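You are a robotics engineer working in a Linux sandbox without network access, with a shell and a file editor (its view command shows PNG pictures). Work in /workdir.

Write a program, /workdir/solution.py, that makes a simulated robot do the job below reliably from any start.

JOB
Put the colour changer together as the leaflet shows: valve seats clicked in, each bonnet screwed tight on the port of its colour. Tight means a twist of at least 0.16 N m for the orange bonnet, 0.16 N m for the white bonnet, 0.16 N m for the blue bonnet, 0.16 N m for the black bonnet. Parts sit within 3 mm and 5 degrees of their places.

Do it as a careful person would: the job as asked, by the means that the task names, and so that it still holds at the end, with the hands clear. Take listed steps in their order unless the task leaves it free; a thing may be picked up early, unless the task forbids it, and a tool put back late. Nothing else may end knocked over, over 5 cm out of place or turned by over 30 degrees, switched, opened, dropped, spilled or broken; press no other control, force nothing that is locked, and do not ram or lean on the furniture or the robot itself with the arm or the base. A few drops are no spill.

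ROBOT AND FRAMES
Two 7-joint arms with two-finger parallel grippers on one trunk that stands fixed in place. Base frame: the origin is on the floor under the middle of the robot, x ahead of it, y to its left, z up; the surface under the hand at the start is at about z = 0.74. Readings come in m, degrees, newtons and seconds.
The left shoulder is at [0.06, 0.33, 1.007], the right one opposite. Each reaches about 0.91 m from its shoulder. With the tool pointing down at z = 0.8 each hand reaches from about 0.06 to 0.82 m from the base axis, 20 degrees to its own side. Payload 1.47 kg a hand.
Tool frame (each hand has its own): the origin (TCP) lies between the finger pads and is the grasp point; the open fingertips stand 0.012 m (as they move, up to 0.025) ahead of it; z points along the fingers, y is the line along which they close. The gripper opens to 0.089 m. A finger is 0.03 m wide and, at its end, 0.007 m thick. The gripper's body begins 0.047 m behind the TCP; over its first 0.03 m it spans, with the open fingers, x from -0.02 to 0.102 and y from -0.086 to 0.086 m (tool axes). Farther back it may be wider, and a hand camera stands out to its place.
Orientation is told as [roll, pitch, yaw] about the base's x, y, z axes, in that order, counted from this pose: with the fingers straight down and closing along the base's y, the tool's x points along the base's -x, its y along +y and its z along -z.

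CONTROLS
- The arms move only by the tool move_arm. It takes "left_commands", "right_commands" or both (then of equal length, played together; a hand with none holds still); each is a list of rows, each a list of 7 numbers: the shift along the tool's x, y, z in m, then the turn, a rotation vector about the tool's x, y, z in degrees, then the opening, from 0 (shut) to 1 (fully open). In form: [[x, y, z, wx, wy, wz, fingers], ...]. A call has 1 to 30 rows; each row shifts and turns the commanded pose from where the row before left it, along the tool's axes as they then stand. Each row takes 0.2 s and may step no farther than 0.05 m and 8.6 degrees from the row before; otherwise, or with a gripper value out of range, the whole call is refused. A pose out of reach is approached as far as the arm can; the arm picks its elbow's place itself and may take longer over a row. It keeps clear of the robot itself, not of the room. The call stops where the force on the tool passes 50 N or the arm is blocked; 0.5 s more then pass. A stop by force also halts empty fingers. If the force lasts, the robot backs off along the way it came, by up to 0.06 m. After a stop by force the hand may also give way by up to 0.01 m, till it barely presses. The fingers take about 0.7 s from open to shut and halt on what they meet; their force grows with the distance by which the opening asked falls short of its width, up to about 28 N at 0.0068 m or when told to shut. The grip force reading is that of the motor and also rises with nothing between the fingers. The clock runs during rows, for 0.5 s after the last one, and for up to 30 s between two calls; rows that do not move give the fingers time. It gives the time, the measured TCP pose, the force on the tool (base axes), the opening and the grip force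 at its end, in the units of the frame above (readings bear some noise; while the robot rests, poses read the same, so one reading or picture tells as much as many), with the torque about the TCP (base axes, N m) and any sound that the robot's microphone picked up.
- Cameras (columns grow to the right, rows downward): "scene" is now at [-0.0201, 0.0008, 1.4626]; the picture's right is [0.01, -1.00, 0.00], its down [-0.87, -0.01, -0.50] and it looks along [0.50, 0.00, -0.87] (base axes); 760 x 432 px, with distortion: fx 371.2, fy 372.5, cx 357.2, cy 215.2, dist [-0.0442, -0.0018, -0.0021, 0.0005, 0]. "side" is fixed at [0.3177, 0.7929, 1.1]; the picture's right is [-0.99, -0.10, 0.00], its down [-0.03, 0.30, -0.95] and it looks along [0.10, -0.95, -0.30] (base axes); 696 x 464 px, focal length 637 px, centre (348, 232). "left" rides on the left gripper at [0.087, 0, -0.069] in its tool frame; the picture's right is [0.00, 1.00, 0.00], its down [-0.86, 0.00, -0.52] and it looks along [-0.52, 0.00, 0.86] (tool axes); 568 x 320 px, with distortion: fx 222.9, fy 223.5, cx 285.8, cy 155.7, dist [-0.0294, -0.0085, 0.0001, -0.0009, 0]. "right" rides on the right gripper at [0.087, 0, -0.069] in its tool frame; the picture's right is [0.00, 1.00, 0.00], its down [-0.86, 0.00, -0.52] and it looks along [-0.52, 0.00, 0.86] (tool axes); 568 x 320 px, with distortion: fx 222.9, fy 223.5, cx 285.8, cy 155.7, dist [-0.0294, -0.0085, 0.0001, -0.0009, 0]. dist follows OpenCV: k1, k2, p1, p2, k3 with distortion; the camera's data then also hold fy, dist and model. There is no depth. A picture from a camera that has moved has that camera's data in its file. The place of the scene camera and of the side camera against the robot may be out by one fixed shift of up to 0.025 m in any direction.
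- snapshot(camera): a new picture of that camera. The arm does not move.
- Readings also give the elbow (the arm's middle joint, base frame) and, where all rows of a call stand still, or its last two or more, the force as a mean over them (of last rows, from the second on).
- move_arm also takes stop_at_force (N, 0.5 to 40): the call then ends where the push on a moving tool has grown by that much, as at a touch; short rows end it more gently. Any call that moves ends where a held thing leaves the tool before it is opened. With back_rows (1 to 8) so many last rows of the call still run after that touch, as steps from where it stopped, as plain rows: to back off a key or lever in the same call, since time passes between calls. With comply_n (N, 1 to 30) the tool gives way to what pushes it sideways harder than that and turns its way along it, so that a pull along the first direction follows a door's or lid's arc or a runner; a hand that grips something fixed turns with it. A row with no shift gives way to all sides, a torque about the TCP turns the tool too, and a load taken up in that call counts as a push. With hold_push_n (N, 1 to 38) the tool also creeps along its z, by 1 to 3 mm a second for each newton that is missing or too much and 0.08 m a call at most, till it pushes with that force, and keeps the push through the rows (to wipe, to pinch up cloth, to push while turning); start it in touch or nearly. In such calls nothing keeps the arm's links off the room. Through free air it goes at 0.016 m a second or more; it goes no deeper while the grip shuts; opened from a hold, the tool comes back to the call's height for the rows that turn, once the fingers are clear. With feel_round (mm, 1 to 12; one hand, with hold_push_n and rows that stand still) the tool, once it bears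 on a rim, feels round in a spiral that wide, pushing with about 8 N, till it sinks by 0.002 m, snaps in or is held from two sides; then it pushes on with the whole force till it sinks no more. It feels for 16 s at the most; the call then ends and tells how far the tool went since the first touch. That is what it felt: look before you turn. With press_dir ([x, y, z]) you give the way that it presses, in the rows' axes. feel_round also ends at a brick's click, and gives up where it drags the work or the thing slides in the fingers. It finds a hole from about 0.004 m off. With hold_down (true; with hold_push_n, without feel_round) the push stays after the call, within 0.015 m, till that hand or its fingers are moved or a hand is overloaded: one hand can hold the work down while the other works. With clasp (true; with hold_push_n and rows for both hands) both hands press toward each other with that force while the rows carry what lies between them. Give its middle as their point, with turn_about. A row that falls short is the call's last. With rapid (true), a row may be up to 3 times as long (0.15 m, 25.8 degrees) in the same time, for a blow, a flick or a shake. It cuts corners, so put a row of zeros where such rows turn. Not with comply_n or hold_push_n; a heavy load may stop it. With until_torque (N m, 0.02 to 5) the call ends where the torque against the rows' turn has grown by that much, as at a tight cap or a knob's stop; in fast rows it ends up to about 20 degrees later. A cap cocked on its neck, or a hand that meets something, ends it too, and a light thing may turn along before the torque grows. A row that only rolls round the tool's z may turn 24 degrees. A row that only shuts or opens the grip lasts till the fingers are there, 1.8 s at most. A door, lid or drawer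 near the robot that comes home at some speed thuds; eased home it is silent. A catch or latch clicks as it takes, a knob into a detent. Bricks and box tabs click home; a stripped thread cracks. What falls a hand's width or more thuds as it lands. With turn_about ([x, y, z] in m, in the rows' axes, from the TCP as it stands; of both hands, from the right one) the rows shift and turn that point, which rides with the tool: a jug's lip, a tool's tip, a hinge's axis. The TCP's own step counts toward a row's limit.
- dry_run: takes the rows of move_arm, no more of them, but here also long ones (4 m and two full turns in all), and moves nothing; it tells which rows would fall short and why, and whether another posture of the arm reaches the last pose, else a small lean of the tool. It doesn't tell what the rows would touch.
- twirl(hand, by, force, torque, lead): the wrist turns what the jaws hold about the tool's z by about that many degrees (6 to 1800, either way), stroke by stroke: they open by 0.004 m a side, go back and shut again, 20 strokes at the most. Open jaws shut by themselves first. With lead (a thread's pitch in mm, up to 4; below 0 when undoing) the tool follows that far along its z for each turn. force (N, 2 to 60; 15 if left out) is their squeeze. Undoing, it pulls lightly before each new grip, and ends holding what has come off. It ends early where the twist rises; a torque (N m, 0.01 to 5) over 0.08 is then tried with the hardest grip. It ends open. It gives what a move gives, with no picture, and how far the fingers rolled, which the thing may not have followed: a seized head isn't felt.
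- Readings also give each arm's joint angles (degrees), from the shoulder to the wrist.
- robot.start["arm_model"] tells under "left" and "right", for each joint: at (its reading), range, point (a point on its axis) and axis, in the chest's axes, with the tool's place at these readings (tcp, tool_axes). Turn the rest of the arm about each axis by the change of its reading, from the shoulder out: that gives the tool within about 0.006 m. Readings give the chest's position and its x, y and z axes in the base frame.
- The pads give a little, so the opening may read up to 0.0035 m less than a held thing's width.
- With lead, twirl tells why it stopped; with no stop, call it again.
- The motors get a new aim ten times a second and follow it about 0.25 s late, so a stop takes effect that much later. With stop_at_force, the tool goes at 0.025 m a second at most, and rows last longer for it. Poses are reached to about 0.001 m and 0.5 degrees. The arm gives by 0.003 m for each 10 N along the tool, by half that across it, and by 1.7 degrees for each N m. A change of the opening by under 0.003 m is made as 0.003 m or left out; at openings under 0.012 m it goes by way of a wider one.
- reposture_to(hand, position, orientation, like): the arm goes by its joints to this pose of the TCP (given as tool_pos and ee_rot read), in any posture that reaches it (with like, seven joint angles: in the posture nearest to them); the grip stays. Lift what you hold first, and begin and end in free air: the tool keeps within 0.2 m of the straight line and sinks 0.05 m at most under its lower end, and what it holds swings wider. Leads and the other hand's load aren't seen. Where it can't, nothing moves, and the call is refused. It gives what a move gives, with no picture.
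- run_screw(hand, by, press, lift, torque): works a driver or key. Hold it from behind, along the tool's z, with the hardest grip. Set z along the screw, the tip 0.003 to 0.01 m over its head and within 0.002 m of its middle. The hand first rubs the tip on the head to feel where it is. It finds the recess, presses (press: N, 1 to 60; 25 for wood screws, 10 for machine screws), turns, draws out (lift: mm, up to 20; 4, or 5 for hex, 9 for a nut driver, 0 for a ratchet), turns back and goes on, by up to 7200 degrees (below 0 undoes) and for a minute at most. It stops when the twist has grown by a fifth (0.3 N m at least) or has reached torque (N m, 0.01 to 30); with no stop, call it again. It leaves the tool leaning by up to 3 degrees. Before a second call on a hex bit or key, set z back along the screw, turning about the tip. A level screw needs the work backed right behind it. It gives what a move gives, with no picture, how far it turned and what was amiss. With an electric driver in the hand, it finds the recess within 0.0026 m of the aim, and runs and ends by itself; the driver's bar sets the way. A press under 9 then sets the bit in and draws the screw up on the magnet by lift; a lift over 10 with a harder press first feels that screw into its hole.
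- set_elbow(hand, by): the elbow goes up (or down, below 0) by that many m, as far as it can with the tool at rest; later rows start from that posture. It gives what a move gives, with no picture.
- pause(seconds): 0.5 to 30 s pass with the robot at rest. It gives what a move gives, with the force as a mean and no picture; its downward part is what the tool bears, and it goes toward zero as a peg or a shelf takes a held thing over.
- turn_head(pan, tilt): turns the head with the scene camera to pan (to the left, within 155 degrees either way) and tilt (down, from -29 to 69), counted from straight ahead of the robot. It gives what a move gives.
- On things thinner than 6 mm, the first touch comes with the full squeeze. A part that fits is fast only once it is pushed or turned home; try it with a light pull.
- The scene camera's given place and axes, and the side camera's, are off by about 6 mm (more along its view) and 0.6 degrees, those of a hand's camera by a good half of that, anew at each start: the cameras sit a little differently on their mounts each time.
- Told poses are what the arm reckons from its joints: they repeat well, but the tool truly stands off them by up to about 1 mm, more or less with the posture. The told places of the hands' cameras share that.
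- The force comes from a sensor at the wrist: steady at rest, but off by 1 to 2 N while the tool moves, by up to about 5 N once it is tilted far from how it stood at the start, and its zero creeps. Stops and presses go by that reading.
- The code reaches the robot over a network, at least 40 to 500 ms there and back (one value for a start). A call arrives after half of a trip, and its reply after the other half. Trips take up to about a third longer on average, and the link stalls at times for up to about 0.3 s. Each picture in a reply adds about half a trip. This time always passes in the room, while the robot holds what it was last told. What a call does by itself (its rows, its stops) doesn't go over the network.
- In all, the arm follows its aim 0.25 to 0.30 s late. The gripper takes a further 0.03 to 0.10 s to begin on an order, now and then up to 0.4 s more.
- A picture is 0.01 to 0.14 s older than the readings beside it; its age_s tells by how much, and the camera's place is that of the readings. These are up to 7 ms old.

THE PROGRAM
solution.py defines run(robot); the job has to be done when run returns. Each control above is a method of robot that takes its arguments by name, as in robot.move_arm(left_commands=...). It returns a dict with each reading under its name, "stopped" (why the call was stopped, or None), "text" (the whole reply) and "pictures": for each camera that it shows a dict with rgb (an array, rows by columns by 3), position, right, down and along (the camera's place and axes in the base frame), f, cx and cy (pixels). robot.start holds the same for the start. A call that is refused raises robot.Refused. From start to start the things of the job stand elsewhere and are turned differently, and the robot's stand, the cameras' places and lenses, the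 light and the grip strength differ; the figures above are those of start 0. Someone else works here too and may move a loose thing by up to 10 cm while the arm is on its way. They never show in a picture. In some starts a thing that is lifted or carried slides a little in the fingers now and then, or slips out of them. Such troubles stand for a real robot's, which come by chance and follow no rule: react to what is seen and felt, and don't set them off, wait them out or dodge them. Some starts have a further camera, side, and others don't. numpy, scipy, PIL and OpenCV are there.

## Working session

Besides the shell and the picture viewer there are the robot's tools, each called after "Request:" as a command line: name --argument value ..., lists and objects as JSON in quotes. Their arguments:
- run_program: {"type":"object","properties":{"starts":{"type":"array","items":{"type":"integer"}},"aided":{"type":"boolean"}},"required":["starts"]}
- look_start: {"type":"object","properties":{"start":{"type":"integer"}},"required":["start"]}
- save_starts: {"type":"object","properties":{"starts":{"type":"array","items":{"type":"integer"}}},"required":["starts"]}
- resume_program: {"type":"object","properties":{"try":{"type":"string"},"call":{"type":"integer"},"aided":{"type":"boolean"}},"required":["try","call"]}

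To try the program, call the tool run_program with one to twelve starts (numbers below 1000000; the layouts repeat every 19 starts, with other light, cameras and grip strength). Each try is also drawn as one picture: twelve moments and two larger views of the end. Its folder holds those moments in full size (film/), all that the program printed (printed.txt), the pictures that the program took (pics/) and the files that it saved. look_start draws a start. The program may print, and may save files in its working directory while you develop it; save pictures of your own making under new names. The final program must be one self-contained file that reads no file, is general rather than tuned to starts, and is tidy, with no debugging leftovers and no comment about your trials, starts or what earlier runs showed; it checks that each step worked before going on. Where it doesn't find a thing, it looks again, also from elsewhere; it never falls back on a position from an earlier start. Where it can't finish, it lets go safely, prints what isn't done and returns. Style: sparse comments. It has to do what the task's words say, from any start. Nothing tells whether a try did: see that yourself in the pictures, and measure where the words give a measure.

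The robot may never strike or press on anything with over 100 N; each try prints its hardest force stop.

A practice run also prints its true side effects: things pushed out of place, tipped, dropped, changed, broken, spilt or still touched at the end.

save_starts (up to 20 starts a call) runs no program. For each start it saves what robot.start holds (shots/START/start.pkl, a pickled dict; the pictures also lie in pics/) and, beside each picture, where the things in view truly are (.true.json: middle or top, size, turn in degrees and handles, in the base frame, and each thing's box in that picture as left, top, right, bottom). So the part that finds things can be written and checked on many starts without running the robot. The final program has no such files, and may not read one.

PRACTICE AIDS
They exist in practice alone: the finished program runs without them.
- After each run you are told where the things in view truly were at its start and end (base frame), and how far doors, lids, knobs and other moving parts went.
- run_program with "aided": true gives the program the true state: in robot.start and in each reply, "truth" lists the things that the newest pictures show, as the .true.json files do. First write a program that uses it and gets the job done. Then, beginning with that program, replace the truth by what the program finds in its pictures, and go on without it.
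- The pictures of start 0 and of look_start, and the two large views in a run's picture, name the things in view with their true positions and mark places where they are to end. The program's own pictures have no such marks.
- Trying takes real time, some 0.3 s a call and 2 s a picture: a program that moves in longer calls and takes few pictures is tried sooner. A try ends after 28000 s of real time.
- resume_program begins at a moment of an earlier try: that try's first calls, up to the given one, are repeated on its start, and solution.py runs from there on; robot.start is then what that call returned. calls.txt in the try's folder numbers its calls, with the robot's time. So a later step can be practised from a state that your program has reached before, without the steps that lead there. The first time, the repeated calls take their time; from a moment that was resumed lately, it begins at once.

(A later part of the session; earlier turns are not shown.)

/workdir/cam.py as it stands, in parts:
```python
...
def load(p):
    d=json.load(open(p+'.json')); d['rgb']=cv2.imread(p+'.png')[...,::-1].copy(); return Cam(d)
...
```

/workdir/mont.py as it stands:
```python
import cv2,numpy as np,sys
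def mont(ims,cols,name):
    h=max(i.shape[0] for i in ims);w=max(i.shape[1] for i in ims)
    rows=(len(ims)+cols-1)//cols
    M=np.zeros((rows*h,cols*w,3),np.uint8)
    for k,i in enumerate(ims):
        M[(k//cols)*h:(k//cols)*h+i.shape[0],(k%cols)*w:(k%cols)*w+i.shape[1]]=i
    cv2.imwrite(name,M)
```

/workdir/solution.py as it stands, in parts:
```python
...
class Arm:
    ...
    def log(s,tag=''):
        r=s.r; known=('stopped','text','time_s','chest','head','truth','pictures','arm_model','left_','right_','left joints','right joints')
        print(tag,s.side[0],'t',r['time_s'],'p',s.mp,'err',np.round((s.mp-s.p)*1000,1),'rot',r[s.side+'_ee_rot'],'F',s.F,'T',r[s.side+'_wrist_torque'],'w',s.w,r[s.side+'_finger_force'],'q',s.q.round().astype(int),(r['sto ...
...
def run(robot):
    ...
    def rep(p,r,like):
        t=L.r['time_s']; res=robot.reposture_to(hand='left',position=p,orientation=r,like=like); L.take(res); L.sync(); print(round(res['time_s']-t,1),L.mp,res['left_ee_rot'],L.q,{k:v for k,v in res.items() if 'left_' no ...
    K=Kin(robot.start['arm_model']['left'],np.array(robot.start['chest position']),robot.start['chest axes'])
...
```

View /workdir/v/a.png

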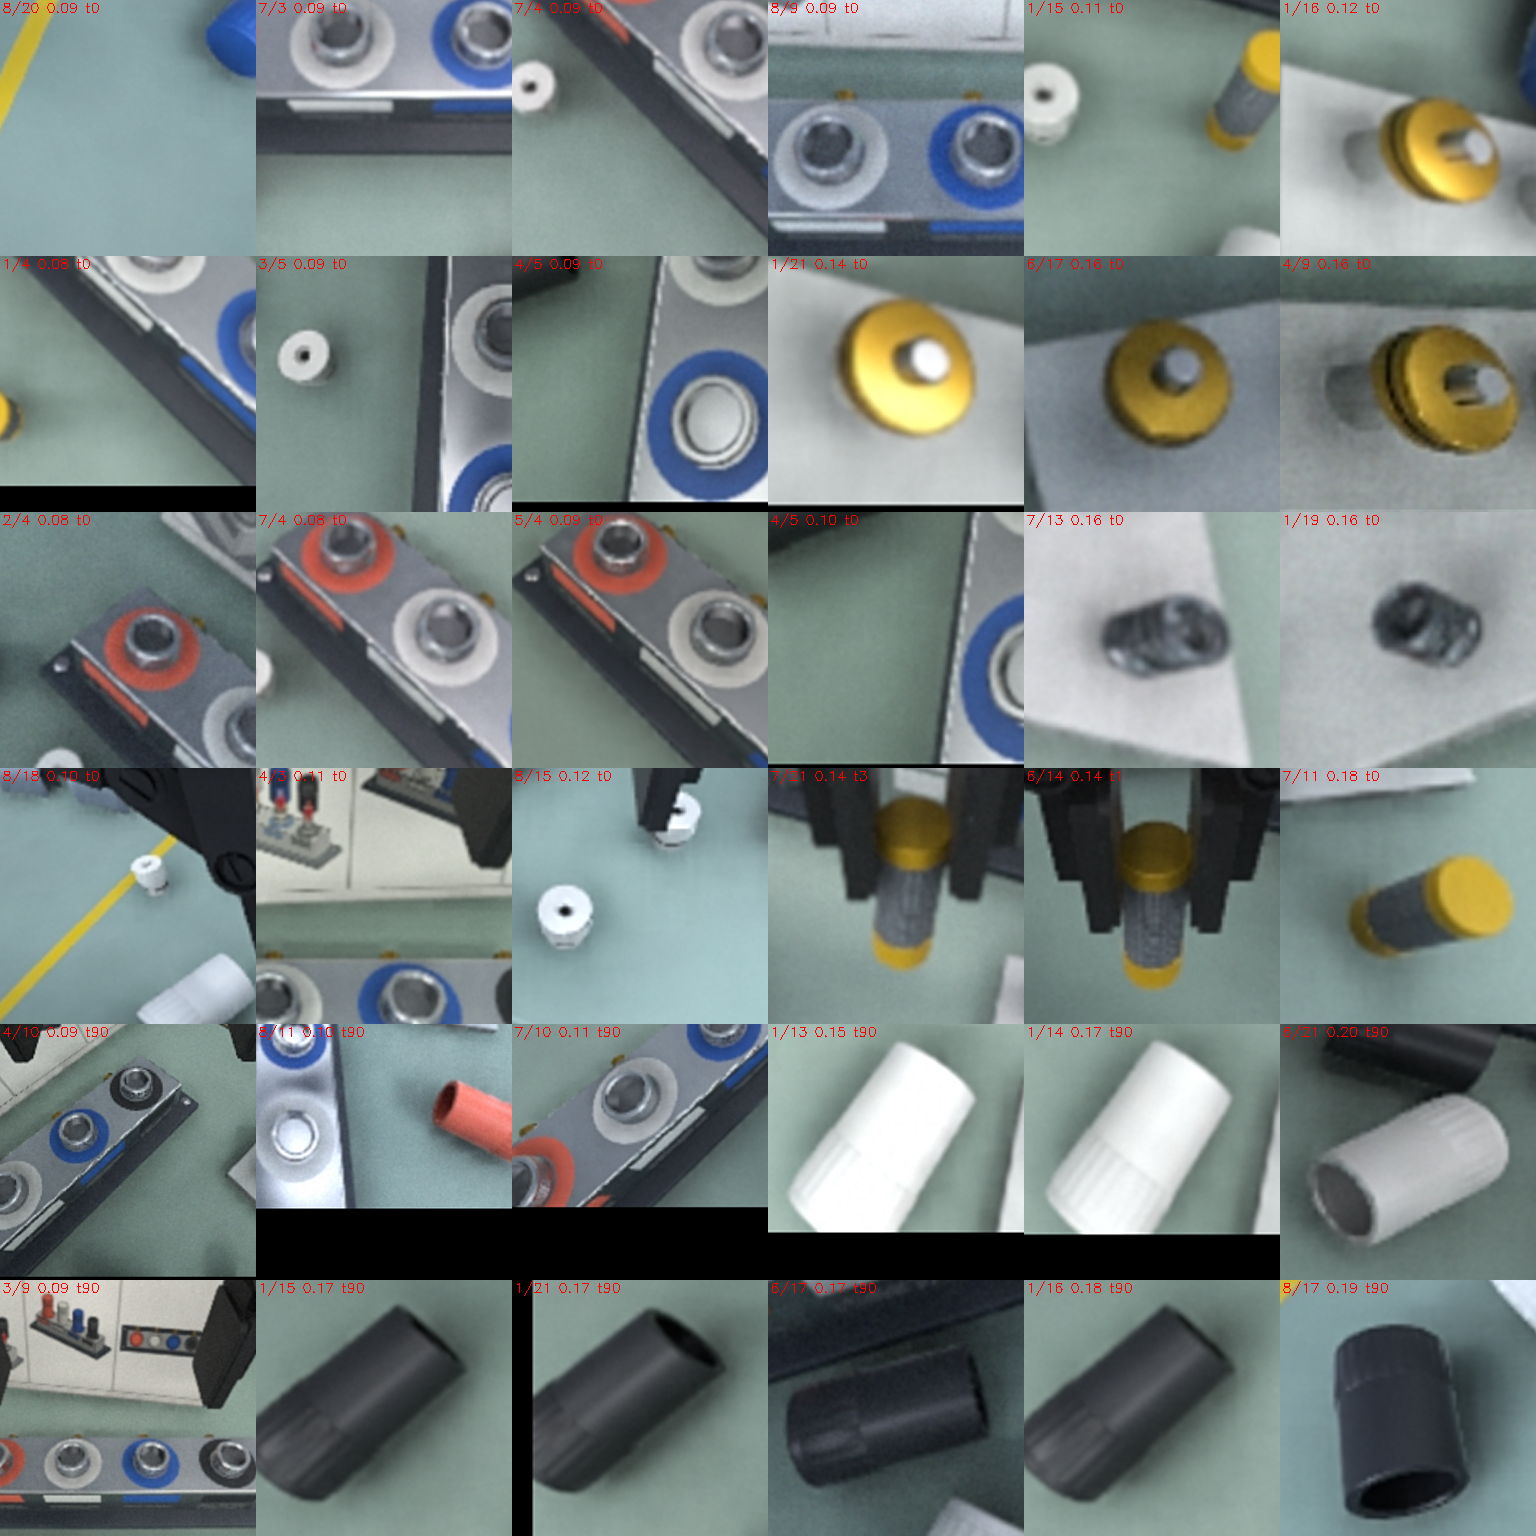

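```bash
cd /workdir
cat > src/10_base.py <<'E'
"""Assembles the colour changer: seats, needles, springs, strainer, bonnets."""
import functools
import itertools
from dataclasses import dataclass, field

import cv2
import numpy as np
from scipy.spatial.transform import Rotation

MM = 0.001
UP = np.array([0.0, 0.0, 1.0])
TABLE = 0.74
BLOCK_TOP = TABLE + 48 * MM
NECK_TOP = TABLE + 60 * MM
STAND_TOP = TABLE + 10 * MM
PORTS = {"orange": 93 * MM, "white": 31 * MM, "blue": -31 * MM, "black": -93 * MM}
LEAFLET_LEAN = np.radians(28)

ANY, HOLE, WHITE, BLACK, STEEL, ORANGE, BLUE, YELLOW, BENCH = range(9)
PAINT = {"orange": ORANGE, "white": WHITE, "blue": BLUE, "black": BLACK}


@dataclass(frozen=True, eq=False)
class Kind:
    """A part that is round about its axis. Lengths in mm from its middle, upward as fitted."""
    name: str
    tubes: tuple        # (bottom, top, radius, bore radius, colour)
    colour: int
    hold: tuple         # (bottom, top) of the stretch that the pads take
    bite: float         # how far the fingertips reach down that stretch
    home: float         # height of its middle over the table when fitted
    lying: tuple        # (height of its middle, slope of its axis in degrees) at rest
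    count: int = 1

    @property
    def radius(self):
        return max(t[2] for t in self.tubes) * MM

    @property
    def half(self):
        return max(t[1] for t in self.tubes) * MM


SEAT = Kind("valve seat",
            ((0, 12, 11.5, 2.8, WHITE), (-4, 0, 8.8, 2.8, WHITE), (-6.5, -4, 8.8, 2.8, BLACK),
             (-12, -6.5, 8.8, 2.8, WHITE)),
            WHITE, (0, 12), 8, 60, ((11.5, 0), (11.2, 12)), 3)
NEEDLE = Kind("piston needle",
              ((-20, 2, 2, 0, STEEL), (2, 5.5, 11.5, 0, YELLOW), (5.5, 8, 11.5, 0, BLACK),
               (8, 12, 11.5, 0, YELLOW), (12, 20, 4, 0, STEEL)),
              YELLOW, (2, 12), 8.5, 70, ((11.5, 0), (9.8, 23), (16.5, -43)), 3)
SPRING = Kind("valve spring", ((-10, 10, 7.5, 0, STEEL),), STEEL, (-10, 10), 9, 92, ((7.5, 0),), 3)
STRAINER = Kind("paint strainer",
                ((-26, -16, 8.8, 0, YELLOW), (-16, 20, 8.5, 0, STEEL), (20, 26, 8.8, 0, YELLOW)),
                YELLOW, (-26, 26), 14, 74, ((8.8, 0),))
BONNETS = {name: Kind(name + " bonnet",
                      ((-29.5, 8, 16.5, 14, paint), (8, 25, 17.5, 14, paint), (25, 26, 17.5, 0, HOLE),
                       (25.01, 29.5, 17.51, 0, paint)),
                      paint, (8, 29.5), 18, 77.5, ((17.5, 0),))
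           for name, paint in PAINT.items()}
KINDS = (*BONNETS.values(), STRAINER, NEEDLE, SEAT, SPRING)


@dataclass(eq=False)
class Part:
    kind: Kind
    centre: np.ndarray
    axis: np.ndarray
    score: float = 0.0

    @property
    def tilt(self):
        return np.degrees(np.arccos(np.clip(self.axis[2], -1, 1)))

    def at(self, height_mm):
        return self.centre + self.axis * height_mm * MM


def unit(v):
    return v / (np.linalg.norm(v, axis=-1, keepdims=True) + 1e-12)


def ramp(x, zero, one):
    return np.clip((x - zero) / (one - zero), 0, 1)


def heading(degrees, slope=0.0):
    a, b = np.radians(degrees), np.radians(slope)
    return np.array([np.cos(a) * np.cos(b), np.sin(a) * np.cos(b), np.sin(b)])


def spin(vector):
    return cv2.Rodrigues(np.asarray(vector, float))[0]


def frame(z, toward_x):
    """Axes as columns, with this z and with x as near as can be to toward_x."""
    x = toward_x - z * (toward_x @ z)
    if x @ x < 1e-10:
        x = np.cross(z, [0.3, 0.8, 0.52])
    x = unit(x)
    return np.column_stack([x, np.cross(z, x), z])


def angle_between(a, b):
    return np.degrees(np.arccos(np.clip((np.trace(a.T @ b) - 1) / 2, -1, 1)))


def solve(residuals, spread, start=None, rounds=4):
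    """Robust least squares on pixel residuals; spread is each unknown's prior width about zero."""
    spread = np.asarray(spread, float)
    x = np.zeros(len(spread)) if start is None else start / spread
    step = np.minimum(1e-4 / spread, 1)
    for _ in range(rounds):
        r, w = residuals(x * spread)
        J = np.array([(residuals((x + h * e) * spread)[0] - r) / h
                      for h, e in zip(step, np.eye(len(x)))]).T
        scale = max(0.4, 1.5 * np.median(np.abs(r[w > 0.1]))) if (w > 0.1).any() else 1
        w = w / (1 + (r / scale) ** 2) ** 2
        x = x - np.linalg.solve(J.T @ (J * w[:, None]) + np.eye(len(x)), J.T @ (w * r) + x)
    return x * spread
E
cat > src/20_vision.py <<'E'


# ---------------------------------------------------------------- pictures

@dataclass
class Outline:
    """Points on visible edges, the way across each edge, and the colours behind and ahead."""
    points: np.ndarray
    across: np.ndarray
    inner: np.ndarray
    outer: np.ndarray

    def moved(self, rotation, shift):
        return Outline(self.points @ rotation.T + shift, self.across @ rotation.T, self.inner, self.outer)

    def only(self, keep):
        return Outline(self.points[keep], self.across[keep], self.inner[keep], self.outer[keep])


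def joined(outlines):
    return Outline(*(np.concatenate([getattr(o, name) for o in outlines])
                     for name in ("points", "across", "inner", "outer")))


def circle(count):
    a = (np.arange(count) + 0.5) * 2 * np.pi / count
    return np.column_stack([np.cos(a), np.sin(a), 0 * a])


def straight_edge(a, b, count, inner, outer=ANY):
    """A level edge from a to b, with the inner colour on its left."""
    points = a + (b - a) * ((np.arange(count) + 0.5) / count)[:, None]
    return Outline(points, np.tile(unit(np.cross(b - a, UP)), (count, 1)),
                   np.full(count, inner), np.full(count, outer))


def first_hit(kind, origins, way):
    """Colour and depth at which parallel rays meet a part, in its own frame and in mm."""
    depth, colour = np.full(len(origins), np.inf), np.full(len(origins), ANY)
    a, b = way[:2] @ way[:2], origins[:, :2] @ way[:2]
    for low, high, radius, bore, paint in kind.tubes:
        hits = []
        for r, sign, seen in ((radius, -1, paint), (bore, 1, HOLE)):
            disc = b * b - a * ((origins[:, :2] ** 2).sum(1) - r * r)
            t = (-b + sign * np.sqrt(np.abs(disc))) / a
            z = origins[:, 2] + t * way[2]
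            hits.append((t, (disc > 0) & (z >= low) & (z <= high) & (r > 0), seen))
        for z in (low, high):
            t = (z - origins[:, 2]) / way[2]
            r = np.linalg.norm(origins[:, :2] + t[:, None] * way[:2], axis=1)
            hits.append((t, (r >= bore) & (r <= radius), paint))
        for t, ok, seen in hits:
            ok = ok & (t < depth)
            depth[ok], colour[ok] = t[ok], seen
    return colour, depth


@functools.lru_cache(maxsize=None)
def template(kind, view_angle, gap):
    """A part's outline when looked at view_angle from its axis, with edges told apart over gap mm."""
    way = heading(0, 90 - view_angle)
    pitch = max(1.2 * gap, kind.radius / MM / 7)
    points, along = [], []
    for low, high, radius, bore, _ in kind.tubes:
        for r, z in itertools.product((radius, bore) if bore else (radius,), (low, high)):
            ring = circle(max(6, int(2 * np.pi * r / pitch)))
            points.append(ring * r + UP * z)
            along.append(np.cross(UP, ring))
        count = int(round((high - low) * way[0] / pitch))
        for side in (-radius, radius) if count else ():
            z = low + (high - low) * (np.arange(count) + 0.5) / count
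            points.append(np.column_stack([0 * z, 0 * z + side, z]))
            along.append(np.tile(UP, (count, 1)))
    points, across = np.concatenate(points), np.cross(way, np.concatenate(along))
    length = np.linalg.norm(across, axis=1)
    across = unit(across)
    (a, depth_a), (b, depth_b) = (first_hit(kind, points + s * gap * across, way) for s in (-1, 1))
    (near_a, da), (near_b, db) = (first_hit(kind, points + s * 0.1 * across, way) for s in (-1, 1))
    keep = (a != b) & (near_a != near_b) & (np.minimum(da, db) > -2.5) & (length > 0.15)
    swap = a < b
    keep &= np.maximum(a, b) > HOLE
    across[swap] *= -1
    found = Outline(points * MM, across, np.maximum(a, b), np.minimum(a, b)).only(keep)
    flat = found.points / MM - np.outer(found.points / MM @ way, way)
    chosen = []
    for i in range(len(flat)):
        if all(np.linalg.norm(flat[chosen] - flat[i], axis=1) + 2 * pitch *
               (found.across[chosen] @ found.across[i] < 0) > 0.7 * pitch):
            chosen.append(i)
    return found.only(chosen)


def bench_colour(rgb):
    """The median of the greenish grey pixels, or None where there are too few."""
    v = cv2.blur(rgb, (5, 5))[::3, ::3].reshape(-1, 3).astype(float) + 1
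    green = np.log(v[:, 1]) - 0.5 * np.log(v[:, 0] * v[:, 2])
    v = v[(green > 0.05) & (green < 0.22) & (v[:, 1] > 60) & (np.abs(np.log(v[:, 0] / v[:, 2]) + 0.1) < 0.25)]
    return np.median(v, 0) if len(v) > 500 else None


def colour_gates(shade):
    """How well each pixel suits each colour; shade is the log of its ratio to the bench."""
    light = shade[..., 1]
    red, blue = shade[..., 0] - light, shade[..., 2] - light
    grey = ramp(np.hypot(red - 0.15, blue - 0.05), 0.42, 0.26)
    bench = ramp(np.hypot(red, blue), 0.13, 0.06) * ramp(light, -0.8, -0.5) * ramp(light, 0.4, 0.25)
    gates = {ANY: 1 + 0 * light, HOLE: 1 + 0 * light, BENCH: bench,
             WHITE: grey * ramp(light, -0.45, -0.1) * ramp(red + 0.3 * np.maximum(light, 0), 0.04, 0.11),
             BLACK: ramp(np.hypot(red - 0.1, blue - 0.1), 0.55, 0.35) * ramp(light, -0.2, -0.55) * (1 - 0.7 * bench),
             STEEL: grey * ramp(red + blue, 0.05, 0.16) * ramp(light, 0.35, 0.1),
             ORANGE: ramp(red, 0.35, 0.55) * ramp(blue, -0.7, -0.45),
             BLUE: ramp(blue - red, 0.35, 0.7) * ramp(shade[..., 2], -0.7, -0.35),
             YELLOW: ramp(blue, -0.25, -0.55) * ramp(red, 0.1, 0.22) * ramp(red + 0.6 * blue, 0.45, 0.2)}
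    return np.concatenate([gates[c] for c in sorted(gates)]).astype(np.float32)


def lookup(image, uv):
    flat = uv.reshape(-1, uv.shape[-2], 2).astype(np.float32)
    out = cv2.remap(image, flat, None, cv2.INTER_LINEAR, borderMode=cv2.BORDER_CONSTANT)
    return out.reshape(uv.shape[:-1] + image.shape[2:])


class View:
    """One picture with its camera."""

    def __init__(self, picture, bench):
        self.rgb = picture["rgb"]
        self.bench = bench
        self.height, self.width = self.rgb.shape[:2]
        self.focal = np.array([picture["f"], picture.get("fy", picture["f"])])
        self.middle = np.array([picture["cx"], picture["cy"]])
        self.dist = np.array(picture.get("dist", np.zeros(5)), float)
        u, _, vt = np.linalg.svd(np.column_stack([picture["right"], picture["down"], picture["along"]]))
        self.told = np.array(picture["position"], float), u @ vt
        self.mount(np.zeros(6))
        self.clear = np.zeros((self.height, self.width), np.float32)
        self.clear[1:-1, 1:-1] = 1
        self.layers = {}

    def mount(self, error):
        """Sets the camera's shift and turn from its told place, in its own axes."""
        place, axes = self.told
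        self.place, self.axes = place + axes @ error[:3], axes @ spin(error[3:])

    def pixels(self, points):
        q = (points - self.place) @ self.axes
        depth = np.maximum(q[..., 2], 0.005)
        x, y = q[..., 0] / depth, q[..., 1] / depth
        r = np.minimum(x * x + y * y, 3.2)
        k1, k2, p1, p2, k3 = self.dist
        g = 1 + r * (k1 + r * (k2 + r * k3))
        return np.stack([x * g + np.clip(2 * p1 * x * y + p2 * (r + 2 * x * x), -0.1, 0.1),
                         y * g + np.clip(p1 * (r + 2 * y * y) + 2 * p2 * x * y, -0.1, 0.1)],
                        -1) * self.focal + self.middle

    def on_level(self, uv, z):
        flat = cv2.undistortPoints(((uv - self.middle) / self.focal).reshape(-1, 1, 2), np.eye(3), self.dist)
        ray = np.column_stack([flat[:, 0], np.ones(len(flat))]).reshape(uv.shape[:-1] + (3,)) @ self.axes.T
        return self.place + ray * ((z - self.place[2]) / np.minimum(ray[..., 2], -0.05))[..., None]

    def pixel_size(self, point):
        return np.sqrt(max((point - self.place) @ self.axes[:, 2], 0.02)
                       * np.linalg.norm(point - self.place)) / self.focal[0]

    def cover(self, mask, points, value):
        hull = cv2.convexHull(np.clip(self.pixels(points), -5000, 5000).round().astype(np.int32))
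        cv2.fillConvexPoly(mask, hull, value)

    def layer(self, gap):
        """Shade and colour gates, smoothed to suit samples gap pixels either side of an edge."""
        if gap not in self.layers:
            smooth = cv2.GaussianBlur(self.rgb.astype(np.float32), (0, 0), 0.5 * gap)
            shade = np.log((smooth + 6) / (self.bench + 6)).astype(np.float32)
            self.layers[gap] = shade, colour_gates(shade)
        return self.layers[gap]

    def gate(self, colour, gap):
        return self.layer(gap)[1][colour * self.height:(colour + 1) * self.height]

    def project(self, outline):
        uv = self.pixels(outline.points)
        tangent = np.cross(outline.across, outline.points - self.place)
        level = np.abs(outline.across[:, 2]) < 1e-9
        tangent[level] = np.cross(outline.across[level], UP)
        step = self.pixels(outline.points + 0.2 * MM * unit(tangent)) - uv
        normal = unit(step[:, ::-1] * [1, -1])
        side = ((self.pixels(outline.points + 0.2 * MM * outline.across) - uv) * normal).sum(1)
        return uv, normal * np.where(side < 0, -1, 1)[:, None]

    def evidence(self, outline, uv, normal, gap):
        """For each edge sample: how well the colours suit, the contrast, and whether it is in sight."""
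        shade, gates = self.layer(gap)
        a, b = uv - gap * normal, uv + gap * normal
        seen = lookup(self.clear, a) * lookup(self.clear, b)
        change = lookup(shade, a) - lookup(shade, b)
        light = change.mean(-1)
        tint = np.hypot(change[..., 0] - change[..., 1], change[..., 2] - change[..., 1])
        contrast = np.where(outline.outer == HOLE, np.maximum(light, 0), np.hypot(light, 1.3 * tint))
        rows = np.array([0.0, self.height])
        inner, outer = outline.inner[:, None] * rows, outline.outer[:, None] * rows
        suits = lookup(gates, a + inner) * np.where(outline.outer == ANY, 1 - 0.5 * lookup(gates, b + inner),
                                                    0.4 + 0.6 * lookup(gates, b + outer))
        return suits * seen, contrast, seen

    def match(self, outline, gap=1.3, shifts=np.zeros((1, 2)), hidden=0.25):
        """How well the picture shows an outline, from 0 to 1, at each shift in pixels."""
        uv, normal = self.project(outline)
        suits, contrast, seen = self.evidence(outline, uv + shifts[:, None], normal, gap)
        good = suits * contrast / (contrast + 0.15)
        return (good.sum(-1) + hidden * 0.5 * (1 - seen).sum(-1)) / (
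            seen.sum(-1) + hidden * 2 * (1 - seen).sum(-1) + 1e-6)

    def edges(self, outline, reach):
        """The nearby edge in the picture for each outline point: its pixel, its normal and a weight."""
        uv, normal = self.project(outline)
        offsets = np.arange(-reach - 1, reach + 1.01, 0.5)
        line = uv + offsets[:, None, None] * normal
        suits, contrast, _ = self.evidence(outline, line, normal, 1.3)
        strength = (suits + 0.02) * contrast * (1 - 0.5 * (offsets / (reach + 1)) ** 2)[:, None]
        best, index = strength.argmax(0), np.arange(len(uv))
        smooth = cv2.GaussianBlur(self.rgb.astype(np.float32), (0, 0), 0.6)
        slope = np.linalg.norm(lookup(smooth, line - 0.7 * normal) - lookup(smooth, line + 0.7 * normal), axis=-1)
        pull = slope ** 3 * np.exp(-0.5 * ((offsets[:, None] - offsets[best]) / 1.3) ** 2) + 1e-9
        offset = (pull * offsets[:, None]).sum(0) / pull.sum(0)
        weight = suits[best, index] * ramp(contrast[best, index], 0.05, 0.35) * (np.abs(offset) < reach + 0.5)
        return uv + offset[:, None] * normal, normal, weight

    def outline_of(self, part, gap=1.3):
        way = unit(part.centre - self.place)
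        view_angle = 3 * int(np.degrees(np.arccos(np.clip(way @ part.axis, -1, 1))) // 3) + 1.5
        gap_mm = 1.5 ** round(np.log(gap * self.pixel_size(part.centre) / MM) / np.log(1.5))
        return template(part.kind, view_angle, gap_mm).moved(frame(part.axis, way), part.centre)


def score(part, views):
    return float(np.mean([v.match(v.outline_of(part))[0] for v in views]))


def refine(part, views, height=0.7 * MM, slope=0.01, reaches=(4, 2, 1.5)):
    """Fits a part to the edges; height and slope say how far it may leave its assumed rest."""
    axes = frame(part.axis, UP)
    upright = abs(part.axis[2]) > 0.95
    spread = [0.01, 0.01, height, slope if upright else 0.3, slope]

    def posed(x):
        return Part(part.kind, part.centre + x[:3], spin(axes[:, :2] @ x[3:]) @ part.axis)

    x = np.zeros(5)
    for reach in reaches:
        now = posed(x)
        back = spin(axes[:, :2] @ x[3:])
        sights = []
        for view in views:
            outline = view.outline_of(now)
            sights.append((view, (outline.points - now.centre) @ back, *view.edges(outline, reach)))

        def residuals(y):
            turned = spin(axes[:, :2] @ y[3:])
            r = [((v.pixels(p @ turned.T + part.centre + y[:3]) - uv) * n).sum(1) for v, p, uv, n, _ in sights]
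            return np.concatenate(r), np.concatenate([s[4] for s in sights])

        x = solve(residuals, spread, x, 3)
    fitted = posed(x)
    fitted.score = score(fitted, views)
    return fitted


def rests(kind, floor, on_stand):
    """The ways a part can rest on a level surface, as (height of its middle, axis)."""
    if kind is NEEDLE:
        poses = [(TABLE + 32 * MM, UP)] if on_stand else []
    else:
        poses = [(floor + kind.half, UP)] + ([] if kind is SPRING else [(floor + kind.half, -UP)])
    step = 15 if kind.half > 15 * MM else 30
    for height, slope in kind.lying:
        poses += [(floor + height * MM, heading(a, slope)) for a in range(0, 180 if kind is SPRING else 360, step)]
    return poses


def search(view, kind, uv, poses, best=3):
    """The best fits of a part whose middle lies near a pixel."""
    size = view.pixel_size(view.on_level(uv, poses[0][0]))
    gap = 1.3 * 2 ** max(0, round(np.log2(max(kind.radius, 0.6 * kind.half) / size / 7)))
    span = kind.half if kind in (STRAINER, NEEDLE) else 0.7 * kind.radius
    steps = np.arange(-int(span / size / gap) - 1, int(span / size / gap) + 2) * gap
    shifts = np.array(list(itertools.product(steps, steps)))
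    found = []
    for z, axis in poses:
        fit = view.match(view.outline_of(Part(kind, view.on_level(uv, z), axis), gap), gap, shifts)
        found.append((fit.max() + 0.03 * (axis[2] > 0.95), z, axis, shifts[fit.argmax()]))
    found.sort(key=lambda f: -f[0])
    chosen = []
    for fit, z, axis, shift in found:
        if fit > 0.2 and len(chosen) < best and all(axis @ p.axis < 0.75 or abs(z - p.centre[2]) > 7 * MM
                                                    for p in chosen):
            chosen.append(Part(kind, view.on_level(uv + shift, z), axis))
    return sorted((refine(p, [view], reaches=(1.5 * gap, 2, 1.5)) for p in chosen), key=lambda p: -p.score)


def seeds(view, kind, allowed, count):
    """Pixels at the middle of patches of a part's colour and of about its size."""
    gate = view.gate(kind.colour, 1.3) * allowed
    rows, columns = np.mgrid[:view.height:8, :view.width:8]
    ground = view.on_level(np.stack([columns, rows], -1).astype(float), TABLE + 0.02) - view.place
    size = np.sqrt(np.maximum(ground @ view.axes[:, 2], 0.02) * np.linalg.norm(ground, axis=-1))
    radius = cv2.resize(kind.radius * view.focal[0] / size, (view.width, view.height))
    response = np.zeros_like(gate)
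    for r in 2.0 * 1.5 ** np.arange(8):
        here = (radius > r / 1.23) & (radius <= r * 1.23)
        if (here & (gate > 0.3)).any():
            blob = cv2.GaussianBlur(gate, (0, 0), 0.6 * r) - cv2.GaussianBlur(gate, (0, 0), 1.5 * r)
            response[here] = blob[here]
    found = []
    response *= allowed
    while len(found) < count and response.max() > 0.1:
        row, column = np.unravel_index(response.argmax(), response.shape)
        found.append(np.array([column, row], float))
        cv2.circle(response, (int(column), int(row)), int(1.5 * radius[row, column]) + 1, 0, -1)
    return found
E
cat > build.sh <<'E'
#!/bin/bash
cd /workdir; cat src/*.py > ${1:-full.py}
E
chmod +x build.sh; ./build.sh
cat > dev.py <<'E'
import os,pickle,glob,json,time
os.system('/workdir/build.sh')
from full import *
from mont import mont
np.set_printoptions(precision=4,suppress=True,linewidth=200)
BY={k.name:k for k in KINDS}
def tpart(t):
    k=BY[t['name']]; c=np.array(t['centre'],float)
    ax=UP.copy() if t['tilt']<20 else -heading(t['yaw'])
    return Part(k,c,ax)
def data(s): return pickle.load(open(f'/workdir/runs/014_start{s}/data.pkl','rb'))
def mkview(pic):
    return View(pic,bench_colour(pic['rgb']))
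COL={ANY:(255,0,255),HOLE:(0,0,255),WHITE:(0,255,0),BLACK:(255,255,0),STEEL:(255,128,0),ORANGE:(0,255,0),BLUE:(0,255,0),YELLOW:(255,0,0),BENCH:(0,255,0)}
def crop(v,centre,outs,half=0.035,size=256,text=''):
    uv=v.pixels(centre); k=size/2/(half/v.pixel_size(centre))
    A=np.array([[k,0,size/2-k*uv[0]],[0,k,size/2-k*uv[1]]])
    im=cv2.warpAffine(v.rgb[...,::-1].copy(),A,(size,size),flags=cv2.INTER_CUBIC)
    for o in outs:
        for p,c,d in zip(v.pixels(o.points),o.inner,o.outer):
            q=A@[*p,1]; cv2.circle(im,(int(round(q[0])),int(round(q[1]))),1,COL[HOLE if d==HOLE else c],-1)
    cv2.putText(im,text,(2,12),0,.42,(0,0,255)); return im
E
cat > t1.py <<'E'
from dev import *
best={}
for s in range(1,9):
    for i,d in enumerate(data(s)):
        if d['cam']=='scene' or d['tag']=='held': continue
        v=mkview(d['pic'])
        for t in d['truth']:
            if t['name'] not in BY: continue
            P=np.array(t['centre']); uv=v.pixels(P); dep=np.linalg.norm(P-v.place)
            if 40<uv[0]<528 and 35<uv[1]<190: best.setdefault(t['name'],[]).append((dep,s,i,v,t))
ims=[]
for n in ('valve seat','piston needle','valve spring','paint strainer','white bonnet','orange bonnet'):
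    L=sorted(best[n],key=lambda a:a[0])
    for dep,s,i,v,t in [L[k] for k in (0,1,2,4,7,11)]:
        p=tpart(t); t0=time.time(); q=refine(p,[v],reaches=(8,3,1.5))
        ims.append(crop(v,q.centre,[v.outline_of(q)],1.5*max(p.kind.half,.016),text=f'{s}/{i} {dep:.2f} s{q.score:.2f} {((q.centre-p.centre)*1000).round(1)}'))
print(time.time()-t0)
mont(ims,6,'v/a.png')
E
python3 t1.py
```

```text
0.04668235778808594
```

View /workdir/v/a.png

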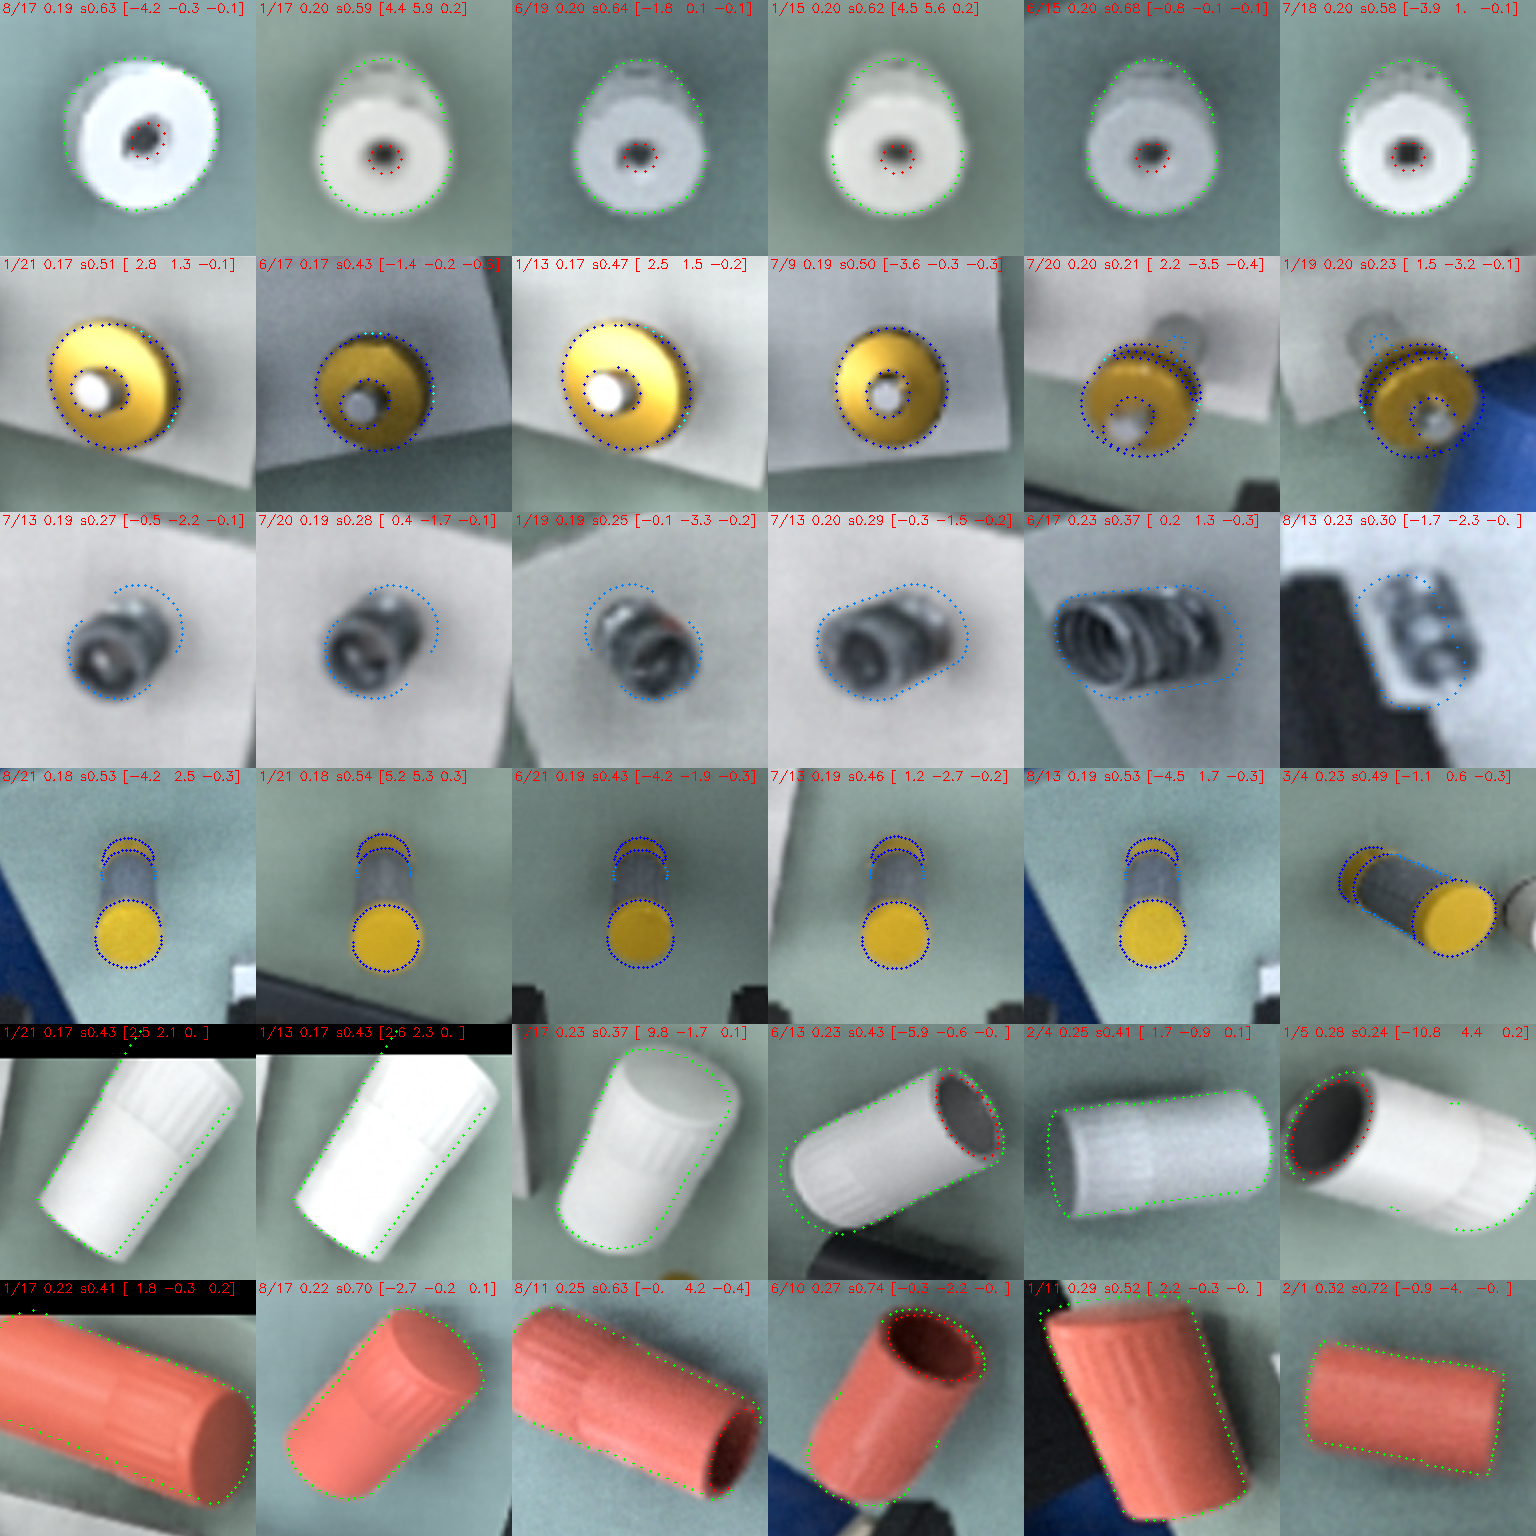

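```bash
cd /workdir; sed -i 's/points + s \* 0.1 \* across, way/points + s * 0.01 * across, way/' src/20_vision.py
cat > src/30_scene.py <<'E'


# ---------------------------------------------------------------- the fixed things

@dataclass
class Fixture:
    """Something that stands level: its middle and its turn in radians."""
    centre: np.ndarray
    yaw: float
    score: float = 0.0

    @property
    def axes(self):
        return spin(UP * self.yaw)

    def local(self, points):
        return (points - self.centre) @ self.axes

    def world(self, points):
        return np.asarray(points) @ self.axes.T + self.centre

    def nudged(self, x):
        return Fixture(self.centre + x[:3], self.yaw + x[3], self.score)

    def port(self, name):
        return self.world([0, PORTS[name], 0])


def box_corners(low, high):
    return np.array(list(itertools.product(*zip(low, high))), float)


def ring_outline(view, manifold):
    """The coloured rings round the ports, in the manifold's frame, less what the necks hide."""
    eye = manifold.local(view.place)
    rings = []
    for name, offset in PORTS.items():
        out, middle = circle(40), np.array([0, offset, 0])
        points = middle + 23 * MM * out
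        lifted = points + (eye - points) * (NECK_TOP - BLOCK_TOP) / eye[2]
        ring = Outline(points, out, np.full(40, PAINT[name]), np.full(40, ANY))
        rings.append(ring.only(np.linalg.norm((lifted - middle)[:, :2], axis=1) > 16 * MM))
    return joined(rings)


def stand_outline(view=None, stand=None):
    corners = np.array([[-45, -75, 0], [45, -75, 0], [45, 75, 0], [-45, 75, 0]]) * MM
    return joined([straight_edge(corners[i], corners[(i + 1) % 4], 24 if i % 2 else 14, WHITE) for i in range(4)])


def leaflet_outline(view=None, leaflet=None):
    """Its foot and the start of its sides; x points away from its face."""
    foot = straight_edge(np.array([0, 0.21, 0]), np.array([0, -0.21, 0]), 60, WHITE)
    rise = np.linspace(0.01, 0.1, 12)[:, None] * [np.sin(LEAFLET_LEAN), 0, np.cos(LEAFLET_LEAN)]
    sides = [Outline(rise + [0, 0.21 * s, 0], np.tile([0, s, 1e-6], (12, 1)), np.full(12, WHITE), np.full(12, ANY))
             for s in (-1, 1)]
    return joined([foot] + sides)


def scan(view, outline_of, guess, span, turns, gap):
    """The best place for a fixture within span of a guess, over some turns in degrees."""
    middle = view.pixels(guess.centre)
    count = int(span / view.pixel_size(guess.centre) / gap) + 1
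    shifts = np.array(list(itertools.product(np.arange(-count, count + 1) * gap, repeat=2)))
    best = Fixture(guess.centre, guess.yaw, -1)
    for turn in turns:
        yaw = guess.yaw + np.radians(turn)
        fit = view.match(outline_of(view, guess).moved(spin(UP * yaw), guess.centre), gap, shifts)
        if fit.max() > best.score:
            best = Fixture(view.on_level(middle + shifts[fit.argmax()], guess.centre[2]), yaw, fit.max())
    return best


def fixture_edges(view, outline_of, fixture, reach):
    outline = outline_of(view, fixture)
    return (outline.points, *view.edges(outline.moved(fixture.axes, fixture.centre), reach))


def settle(view, outline_of, fixture, reaches=(4, 2, 1.5), spread=(0.01, 0.01, 0.3 * MM, 0.05)):
    """Fits a fixture to the edges in a picture."""
    x = np.zeros(4)
    for reach in reaches:
        points, uv, normal, weight = fixture_edges(view, outline_of, fixture.nudged(x), reach)
        x = solve(lambda y: (((view.pixels(fixture.nudged(y).world(points)) - uv) * normal).sum(1), weight),
                  spread, x, 3)
    fitted = fixture.nudged(x)
    fitted.score = view.match(outline_of(view, fitted).moved(fitted.axes, fitted.centre))[0]
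    return fitted


def top_view(view, colour, z, step):
    """A colour gate mapped onto a level plane over the bench, with the cells' places."""
    x, y = np.meshgrid(np.arange(0.12, 0.9, step), np.arange(-0.5, 0.55, step), indexing="ij")
    cells = np.stack([x, y, 0 * x + z], -1)
    uv = view.pixels(cells)
    return lookup(view.gate(colour, 1.3), uv) * lookup(view.clear, uv), cells


def find_manifold(view):
    step = 2 * MM
    r = np.hypot(*np.mgrid[-13:14, -13:14]) * step
    ring, core = ((r > 15 * MM) & (r < 23 * MM)).astype(np.float32), (r < 9 * MM).astype(np.float32)
    rings = {}
    for name, hollow, weight in (("orange", 0.7, 1), ("white", 0.3, 0.4), ("blue", 0.7, 1), ("black", 0, 0.4)):
        plane, cells = top_view(view, PAINT[name], BLOCK_TOP, step)
        rings[name] = weight * cv2.filter2D(plane, -1, ring / ring.sum() - hollow * core / core.sum())
    best = Fixture(np.zeros(3), 0, -1)
    for yaw in np.radians(np.arange(-60, 60, 1.5)):
        total = sum(cv2.warpAffine(rings[name], np.array([[1, 0, -offset * np.cos(yaw) / step],
                                                          [0, 1, offset * np.sin(yaw) / step]]), plane.shape[::-1])
                    for name, offset in PORTS.items())
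        if total.max() > best.score:
            best = Fixture(cells[np.unravel_index(total.argmax(), total.shape)], yaw, total.max())
    return settle(view, ring_outline, best, (2, 1.5)) if best.score > 1 else None


def calibrate(views, manifolds, known=np.zeros(6)):
    """A hand camera's mounting error and the manifold's place, from sights of its rings."""
    spread = [3 * MM] * 3 + [0.008] * 3 + [0.03, 0.03, 0.5 * MM, 0.05]
    guess = Fixture(np.mean([m.centre for m in manifolds], 0) * [1, 1, 0] + UP * BLOCK_TOP,
                    np.mean([m.yaw for m in manifolds]))
    x = np.r_[known, np.zeros(4)]
    for reach in (2, 2, 1.5):
        sights = [fixture_edges(v, ring_outline, m, reach) for v, m in zip(views, manifolds)]

        def residuals(y):
            r = []
            for view, (points, uv, normal, _) in zip(views, sights):
                view.mount(y[:6])
                r.append(((view.pixels(guess.nudged(y[6:]).world(points)) - uv) * normal).sum(1))
            return np.concatenate(r), 0.3 * np.concatenate([s[3] for s in sights])

        x = solve(residuals, spread, x, 8)
        r, weight = residuals(x)
        manifolds = [settle(v, ring_outline, guess.nudged(x[6:]), (2,)) for v in views]
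    return x[:6], guess.nudged(x[6:]), np.median(np.abs(r[weight > 0.1]))
E
cat > t2.py <<'E'
from dev import *
import sys
CAL={}
for s in range(1,9):
    D=data(s); sc=mkview(D[0]['pic']); M=find_manifold(sc); print(s,M)
    for side in ('left','right'):
        vs=[mkview(d['pic']) for d in D if d['cam']==side and d['tag']=='cal']
        vs+=[mkview(d['pic']) for d in D if d['cam']==side and d['tag']=='survey'][1:]
        if len(vs)<3: continue
        t0=time.time(); ms=[]
        for v in vs:
            m=scan(v,ring_outline,M,0.04,(-2,0,2),5.2); m=settle(v,ring_outline,m,(8,4,2),(.01,.01,.004,.05)); ms.append(m)
        ok=[i for i,m in enumerate(ms) if m.score>0.25]
        e,m,res=calibrate([vs[i] for i in ok],[ms[i] for i in ok]); CAL[s,side]=e
        print(' ',side,np.round([m.score for m in ms],2),(e[:3]*1000).round(1),np.degrees(e[3:]).round(2),m.centre,round(np.degrees(m.yaw),2),'res',round(res,2),round(time.time()-t0,1))
        E=[]
        for d in D:
            if d['cam']==side and d['tag']=='pre':
                v=mkview(d['pic']); v.mount(e)
                for t in d['truth']:
                    if t['name'] in ('valve seat','paint strainer','piston needle') and t['tilt']<2:
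                        p=tpart(t); uv=v.pixels(p.centre)
                        if 60<uv[0]<500 and 30<uv[1]<190 and np.linalg.norm(p.centre-v.place)<0.24:
                            q=refine(p,[v]); E.append((q.centre-p.centre)[:2]*1000)
        if E: print('     err',np.round(E,1).tolist())
pickle.dump(CAL,open('cal.pkl','wb'))
E
python3 t2.py
```

```text
1 Fixture(centre=array([0.6364, 0.1155, 0.788 ]), yaw=np.float64(0.00662175884481012), score=np.float32(0.62777275))
  left [0.62 0.55 0.48 0.45 0.59] [-2.7 -3.6  6.5] [ 0.46 -0.08  0.07] [0.6391 0.1106 0.7882] 0.26 res 0.28 0.5
     err [[0.8, 0.4], [0.9, 0.4], [0.1, 0.3], [1.2, 0.7], [1.0, 0.9], [0.0, 0.4], [0.4, 0.5], [1.1, 0.6], [0.9, 0.6], [0.3, -0.3]]
  right [0.66 0.69 0.49 0.33 0.7 ] [ 0.3  0.  -5.1] [0.12 0.15 0.04] [0.6386 0.1093 0.7879] -0.35 res 0.25 0.4
     err [[1.3, 0.6], [1.7, -0.5], [-0.6, 0.2]]
2 Fixture(centre=array([0.5414, 0.0903, 0.788 ]), yaw=np.float64(0.004925034310292531), score=np.float32(0.67671597))
  left [0.64 0.58 0.52 0.52 0.64] [ 2.8 -0.1  1.3] [-0.04  0.12 -0.04] [0.5384 0.0597 0.788 ] -0.03 res 0.28 0.4
3 Fixture(centre=array([ 0.6495, -0.0184,  0.788 ]), yaw=np.float64(-0.0026296706644657517), score=np.float32(0.5937515))
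  left [0.68 0.58 0.54 0.5  0.66] [-1.4  0.8 -0.3] [-0.04 -0.04 -0.04] [ 0.6378 -0.04    0.788 ] 0.0 res 0.18 0.4
  right [0.66 0.64 0.12 0.15 0.69] [-1.1 -0.3 -2.1] [-0.14  0.16  0.11] [ 0.6381 -0.0407  0.788 ] -0.03 res 0.22 0.3
4 Fixture(centre=array([0.6653, 0.0741, 0.788 ]), yaw=np.float64(-0.0017810959975276053), score=np.float32(0.6828936))
  left [0.65 0.55 0.48 0.49 0.64] [ 0.8 -2.4  4.5] [ 0.07  0.14 -0.08] [0.6394 0.0598 0.7881] 0.34 res 0.22 0.4
  right [0.69 0.67 0.55 0.4  0.72] [-0.3  0.7  1.9] [-0.11  0.24  0.07] [0.6382 0.06   0.788 ] 0.24 res 0.22 0.4
5 Fixture(centre=array([0.5832, 0.0265, 0.788 ]), yaw=np.float64(0.005791363440246099), score=np.float32(0.6513669))
  left [0.66 0.62 0.53 0.53 0.64] [ 0.9  1.2 -2.7] [-0.38  0.1  -0.3 ] [0.5887 0.0103 0.7879] 0.09 res 0.24 0.4
  right [0.67 0.67 0.4  0.39 0.72] [-4.5  4.   3.6] [-0.24 -0.17 -0.09] [0.588  0.0101 0.788 ] 0.5 res 0.27 0.4
6 Fixture(centre=array([ 0.4933, -0.0064,  0.788 ]), yaw=np.float64(0.005312486410071164), score=np.float32(0.6457479))
  left [0.66 0.61 0.59 0.56 0.62] [ 0.1  3.7 -3.9] [-0.43  0.07 -0.12] [0.4875 0.0102 0.7879] -0.21 res 0.21 0.4
     err [[-0.4, 0.1], [0.2, -0.0]]
  right [0.66 0.64 0.3  0.29 0.69] [ 0.5 -1.2 -0.3] [-0.04  0.02  0.09] [0.4871 0.0106 0.788 ] 0.13 res 0.3 0.4
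     err [[-1.7, 0.9], [-2.4, 1.7], [-2.2, 0.7], [-2.0, 0.2], [-1.6, 0.5], [-2.5, 1.3], [-2.4, 0.6], [-2.8, 1.1]]
7 Fixture(centre=array([0.6444, 0.0654, 0.788 ]), yaw=np.float64(0.00027981953324792856), score=np.float32(0.63790756))
  left [0.55 0.5  0.46 0.43 0.56] [ 2.9  0.4 -0.3] [-0.04  0.12 -0.08] [0.6386 0.0604 0.788 ] 0.22 res 0.25 0.4
     err [[1.8, -0.1], [1.6, -0.3], [1.4, -0.5], [0.5, 0.4], [0.4, 0.3], [0.3, 0.7], [0.2, -0.0], [1.6, -0.3], [1.6, -0.4], [1.6, -0.8], [1.1, -0.0]]
  right [0.68 0.65 0.42 0.25 0.7 ] [0.4 1.5 2.3] [-0.32  0.06  0.05] [0.6375 0.0605 0.788 ] 0.13 res 0.2 0.4
     err [[0.1, 0.6], [-0.9, 0.6]]
8 Fixture(centre=array([ 0.5433, -0.0404,  0.788 ]), yaw=np.float64(0.003965013804765326), score=np.float32(0.6330562))
  left [0.63 0.58 0.56 0.5  0.63] [-0.9  3.1  2. ] [ 0.01 -0.11  0.  ] [ 0.5386 -0.0393  0.788 ] 0.26 res 0.22 0.4
     err [[0.1, 0.4], [-0.3, 0.6], [-0.3, -0.4], [-0.7, -0.4], [-0.0, 0.5]]
  right [0.64 0.59 0.32 0.27 0.65] [-1.4  3.   3. ] [-0.16  0.11 -0.27] [ 0.5379 -0.0403  0.788 ] 0.22 res 0.31 0.4
     err [[-0.7, -0.9], [-0.4, -0.1]]
```

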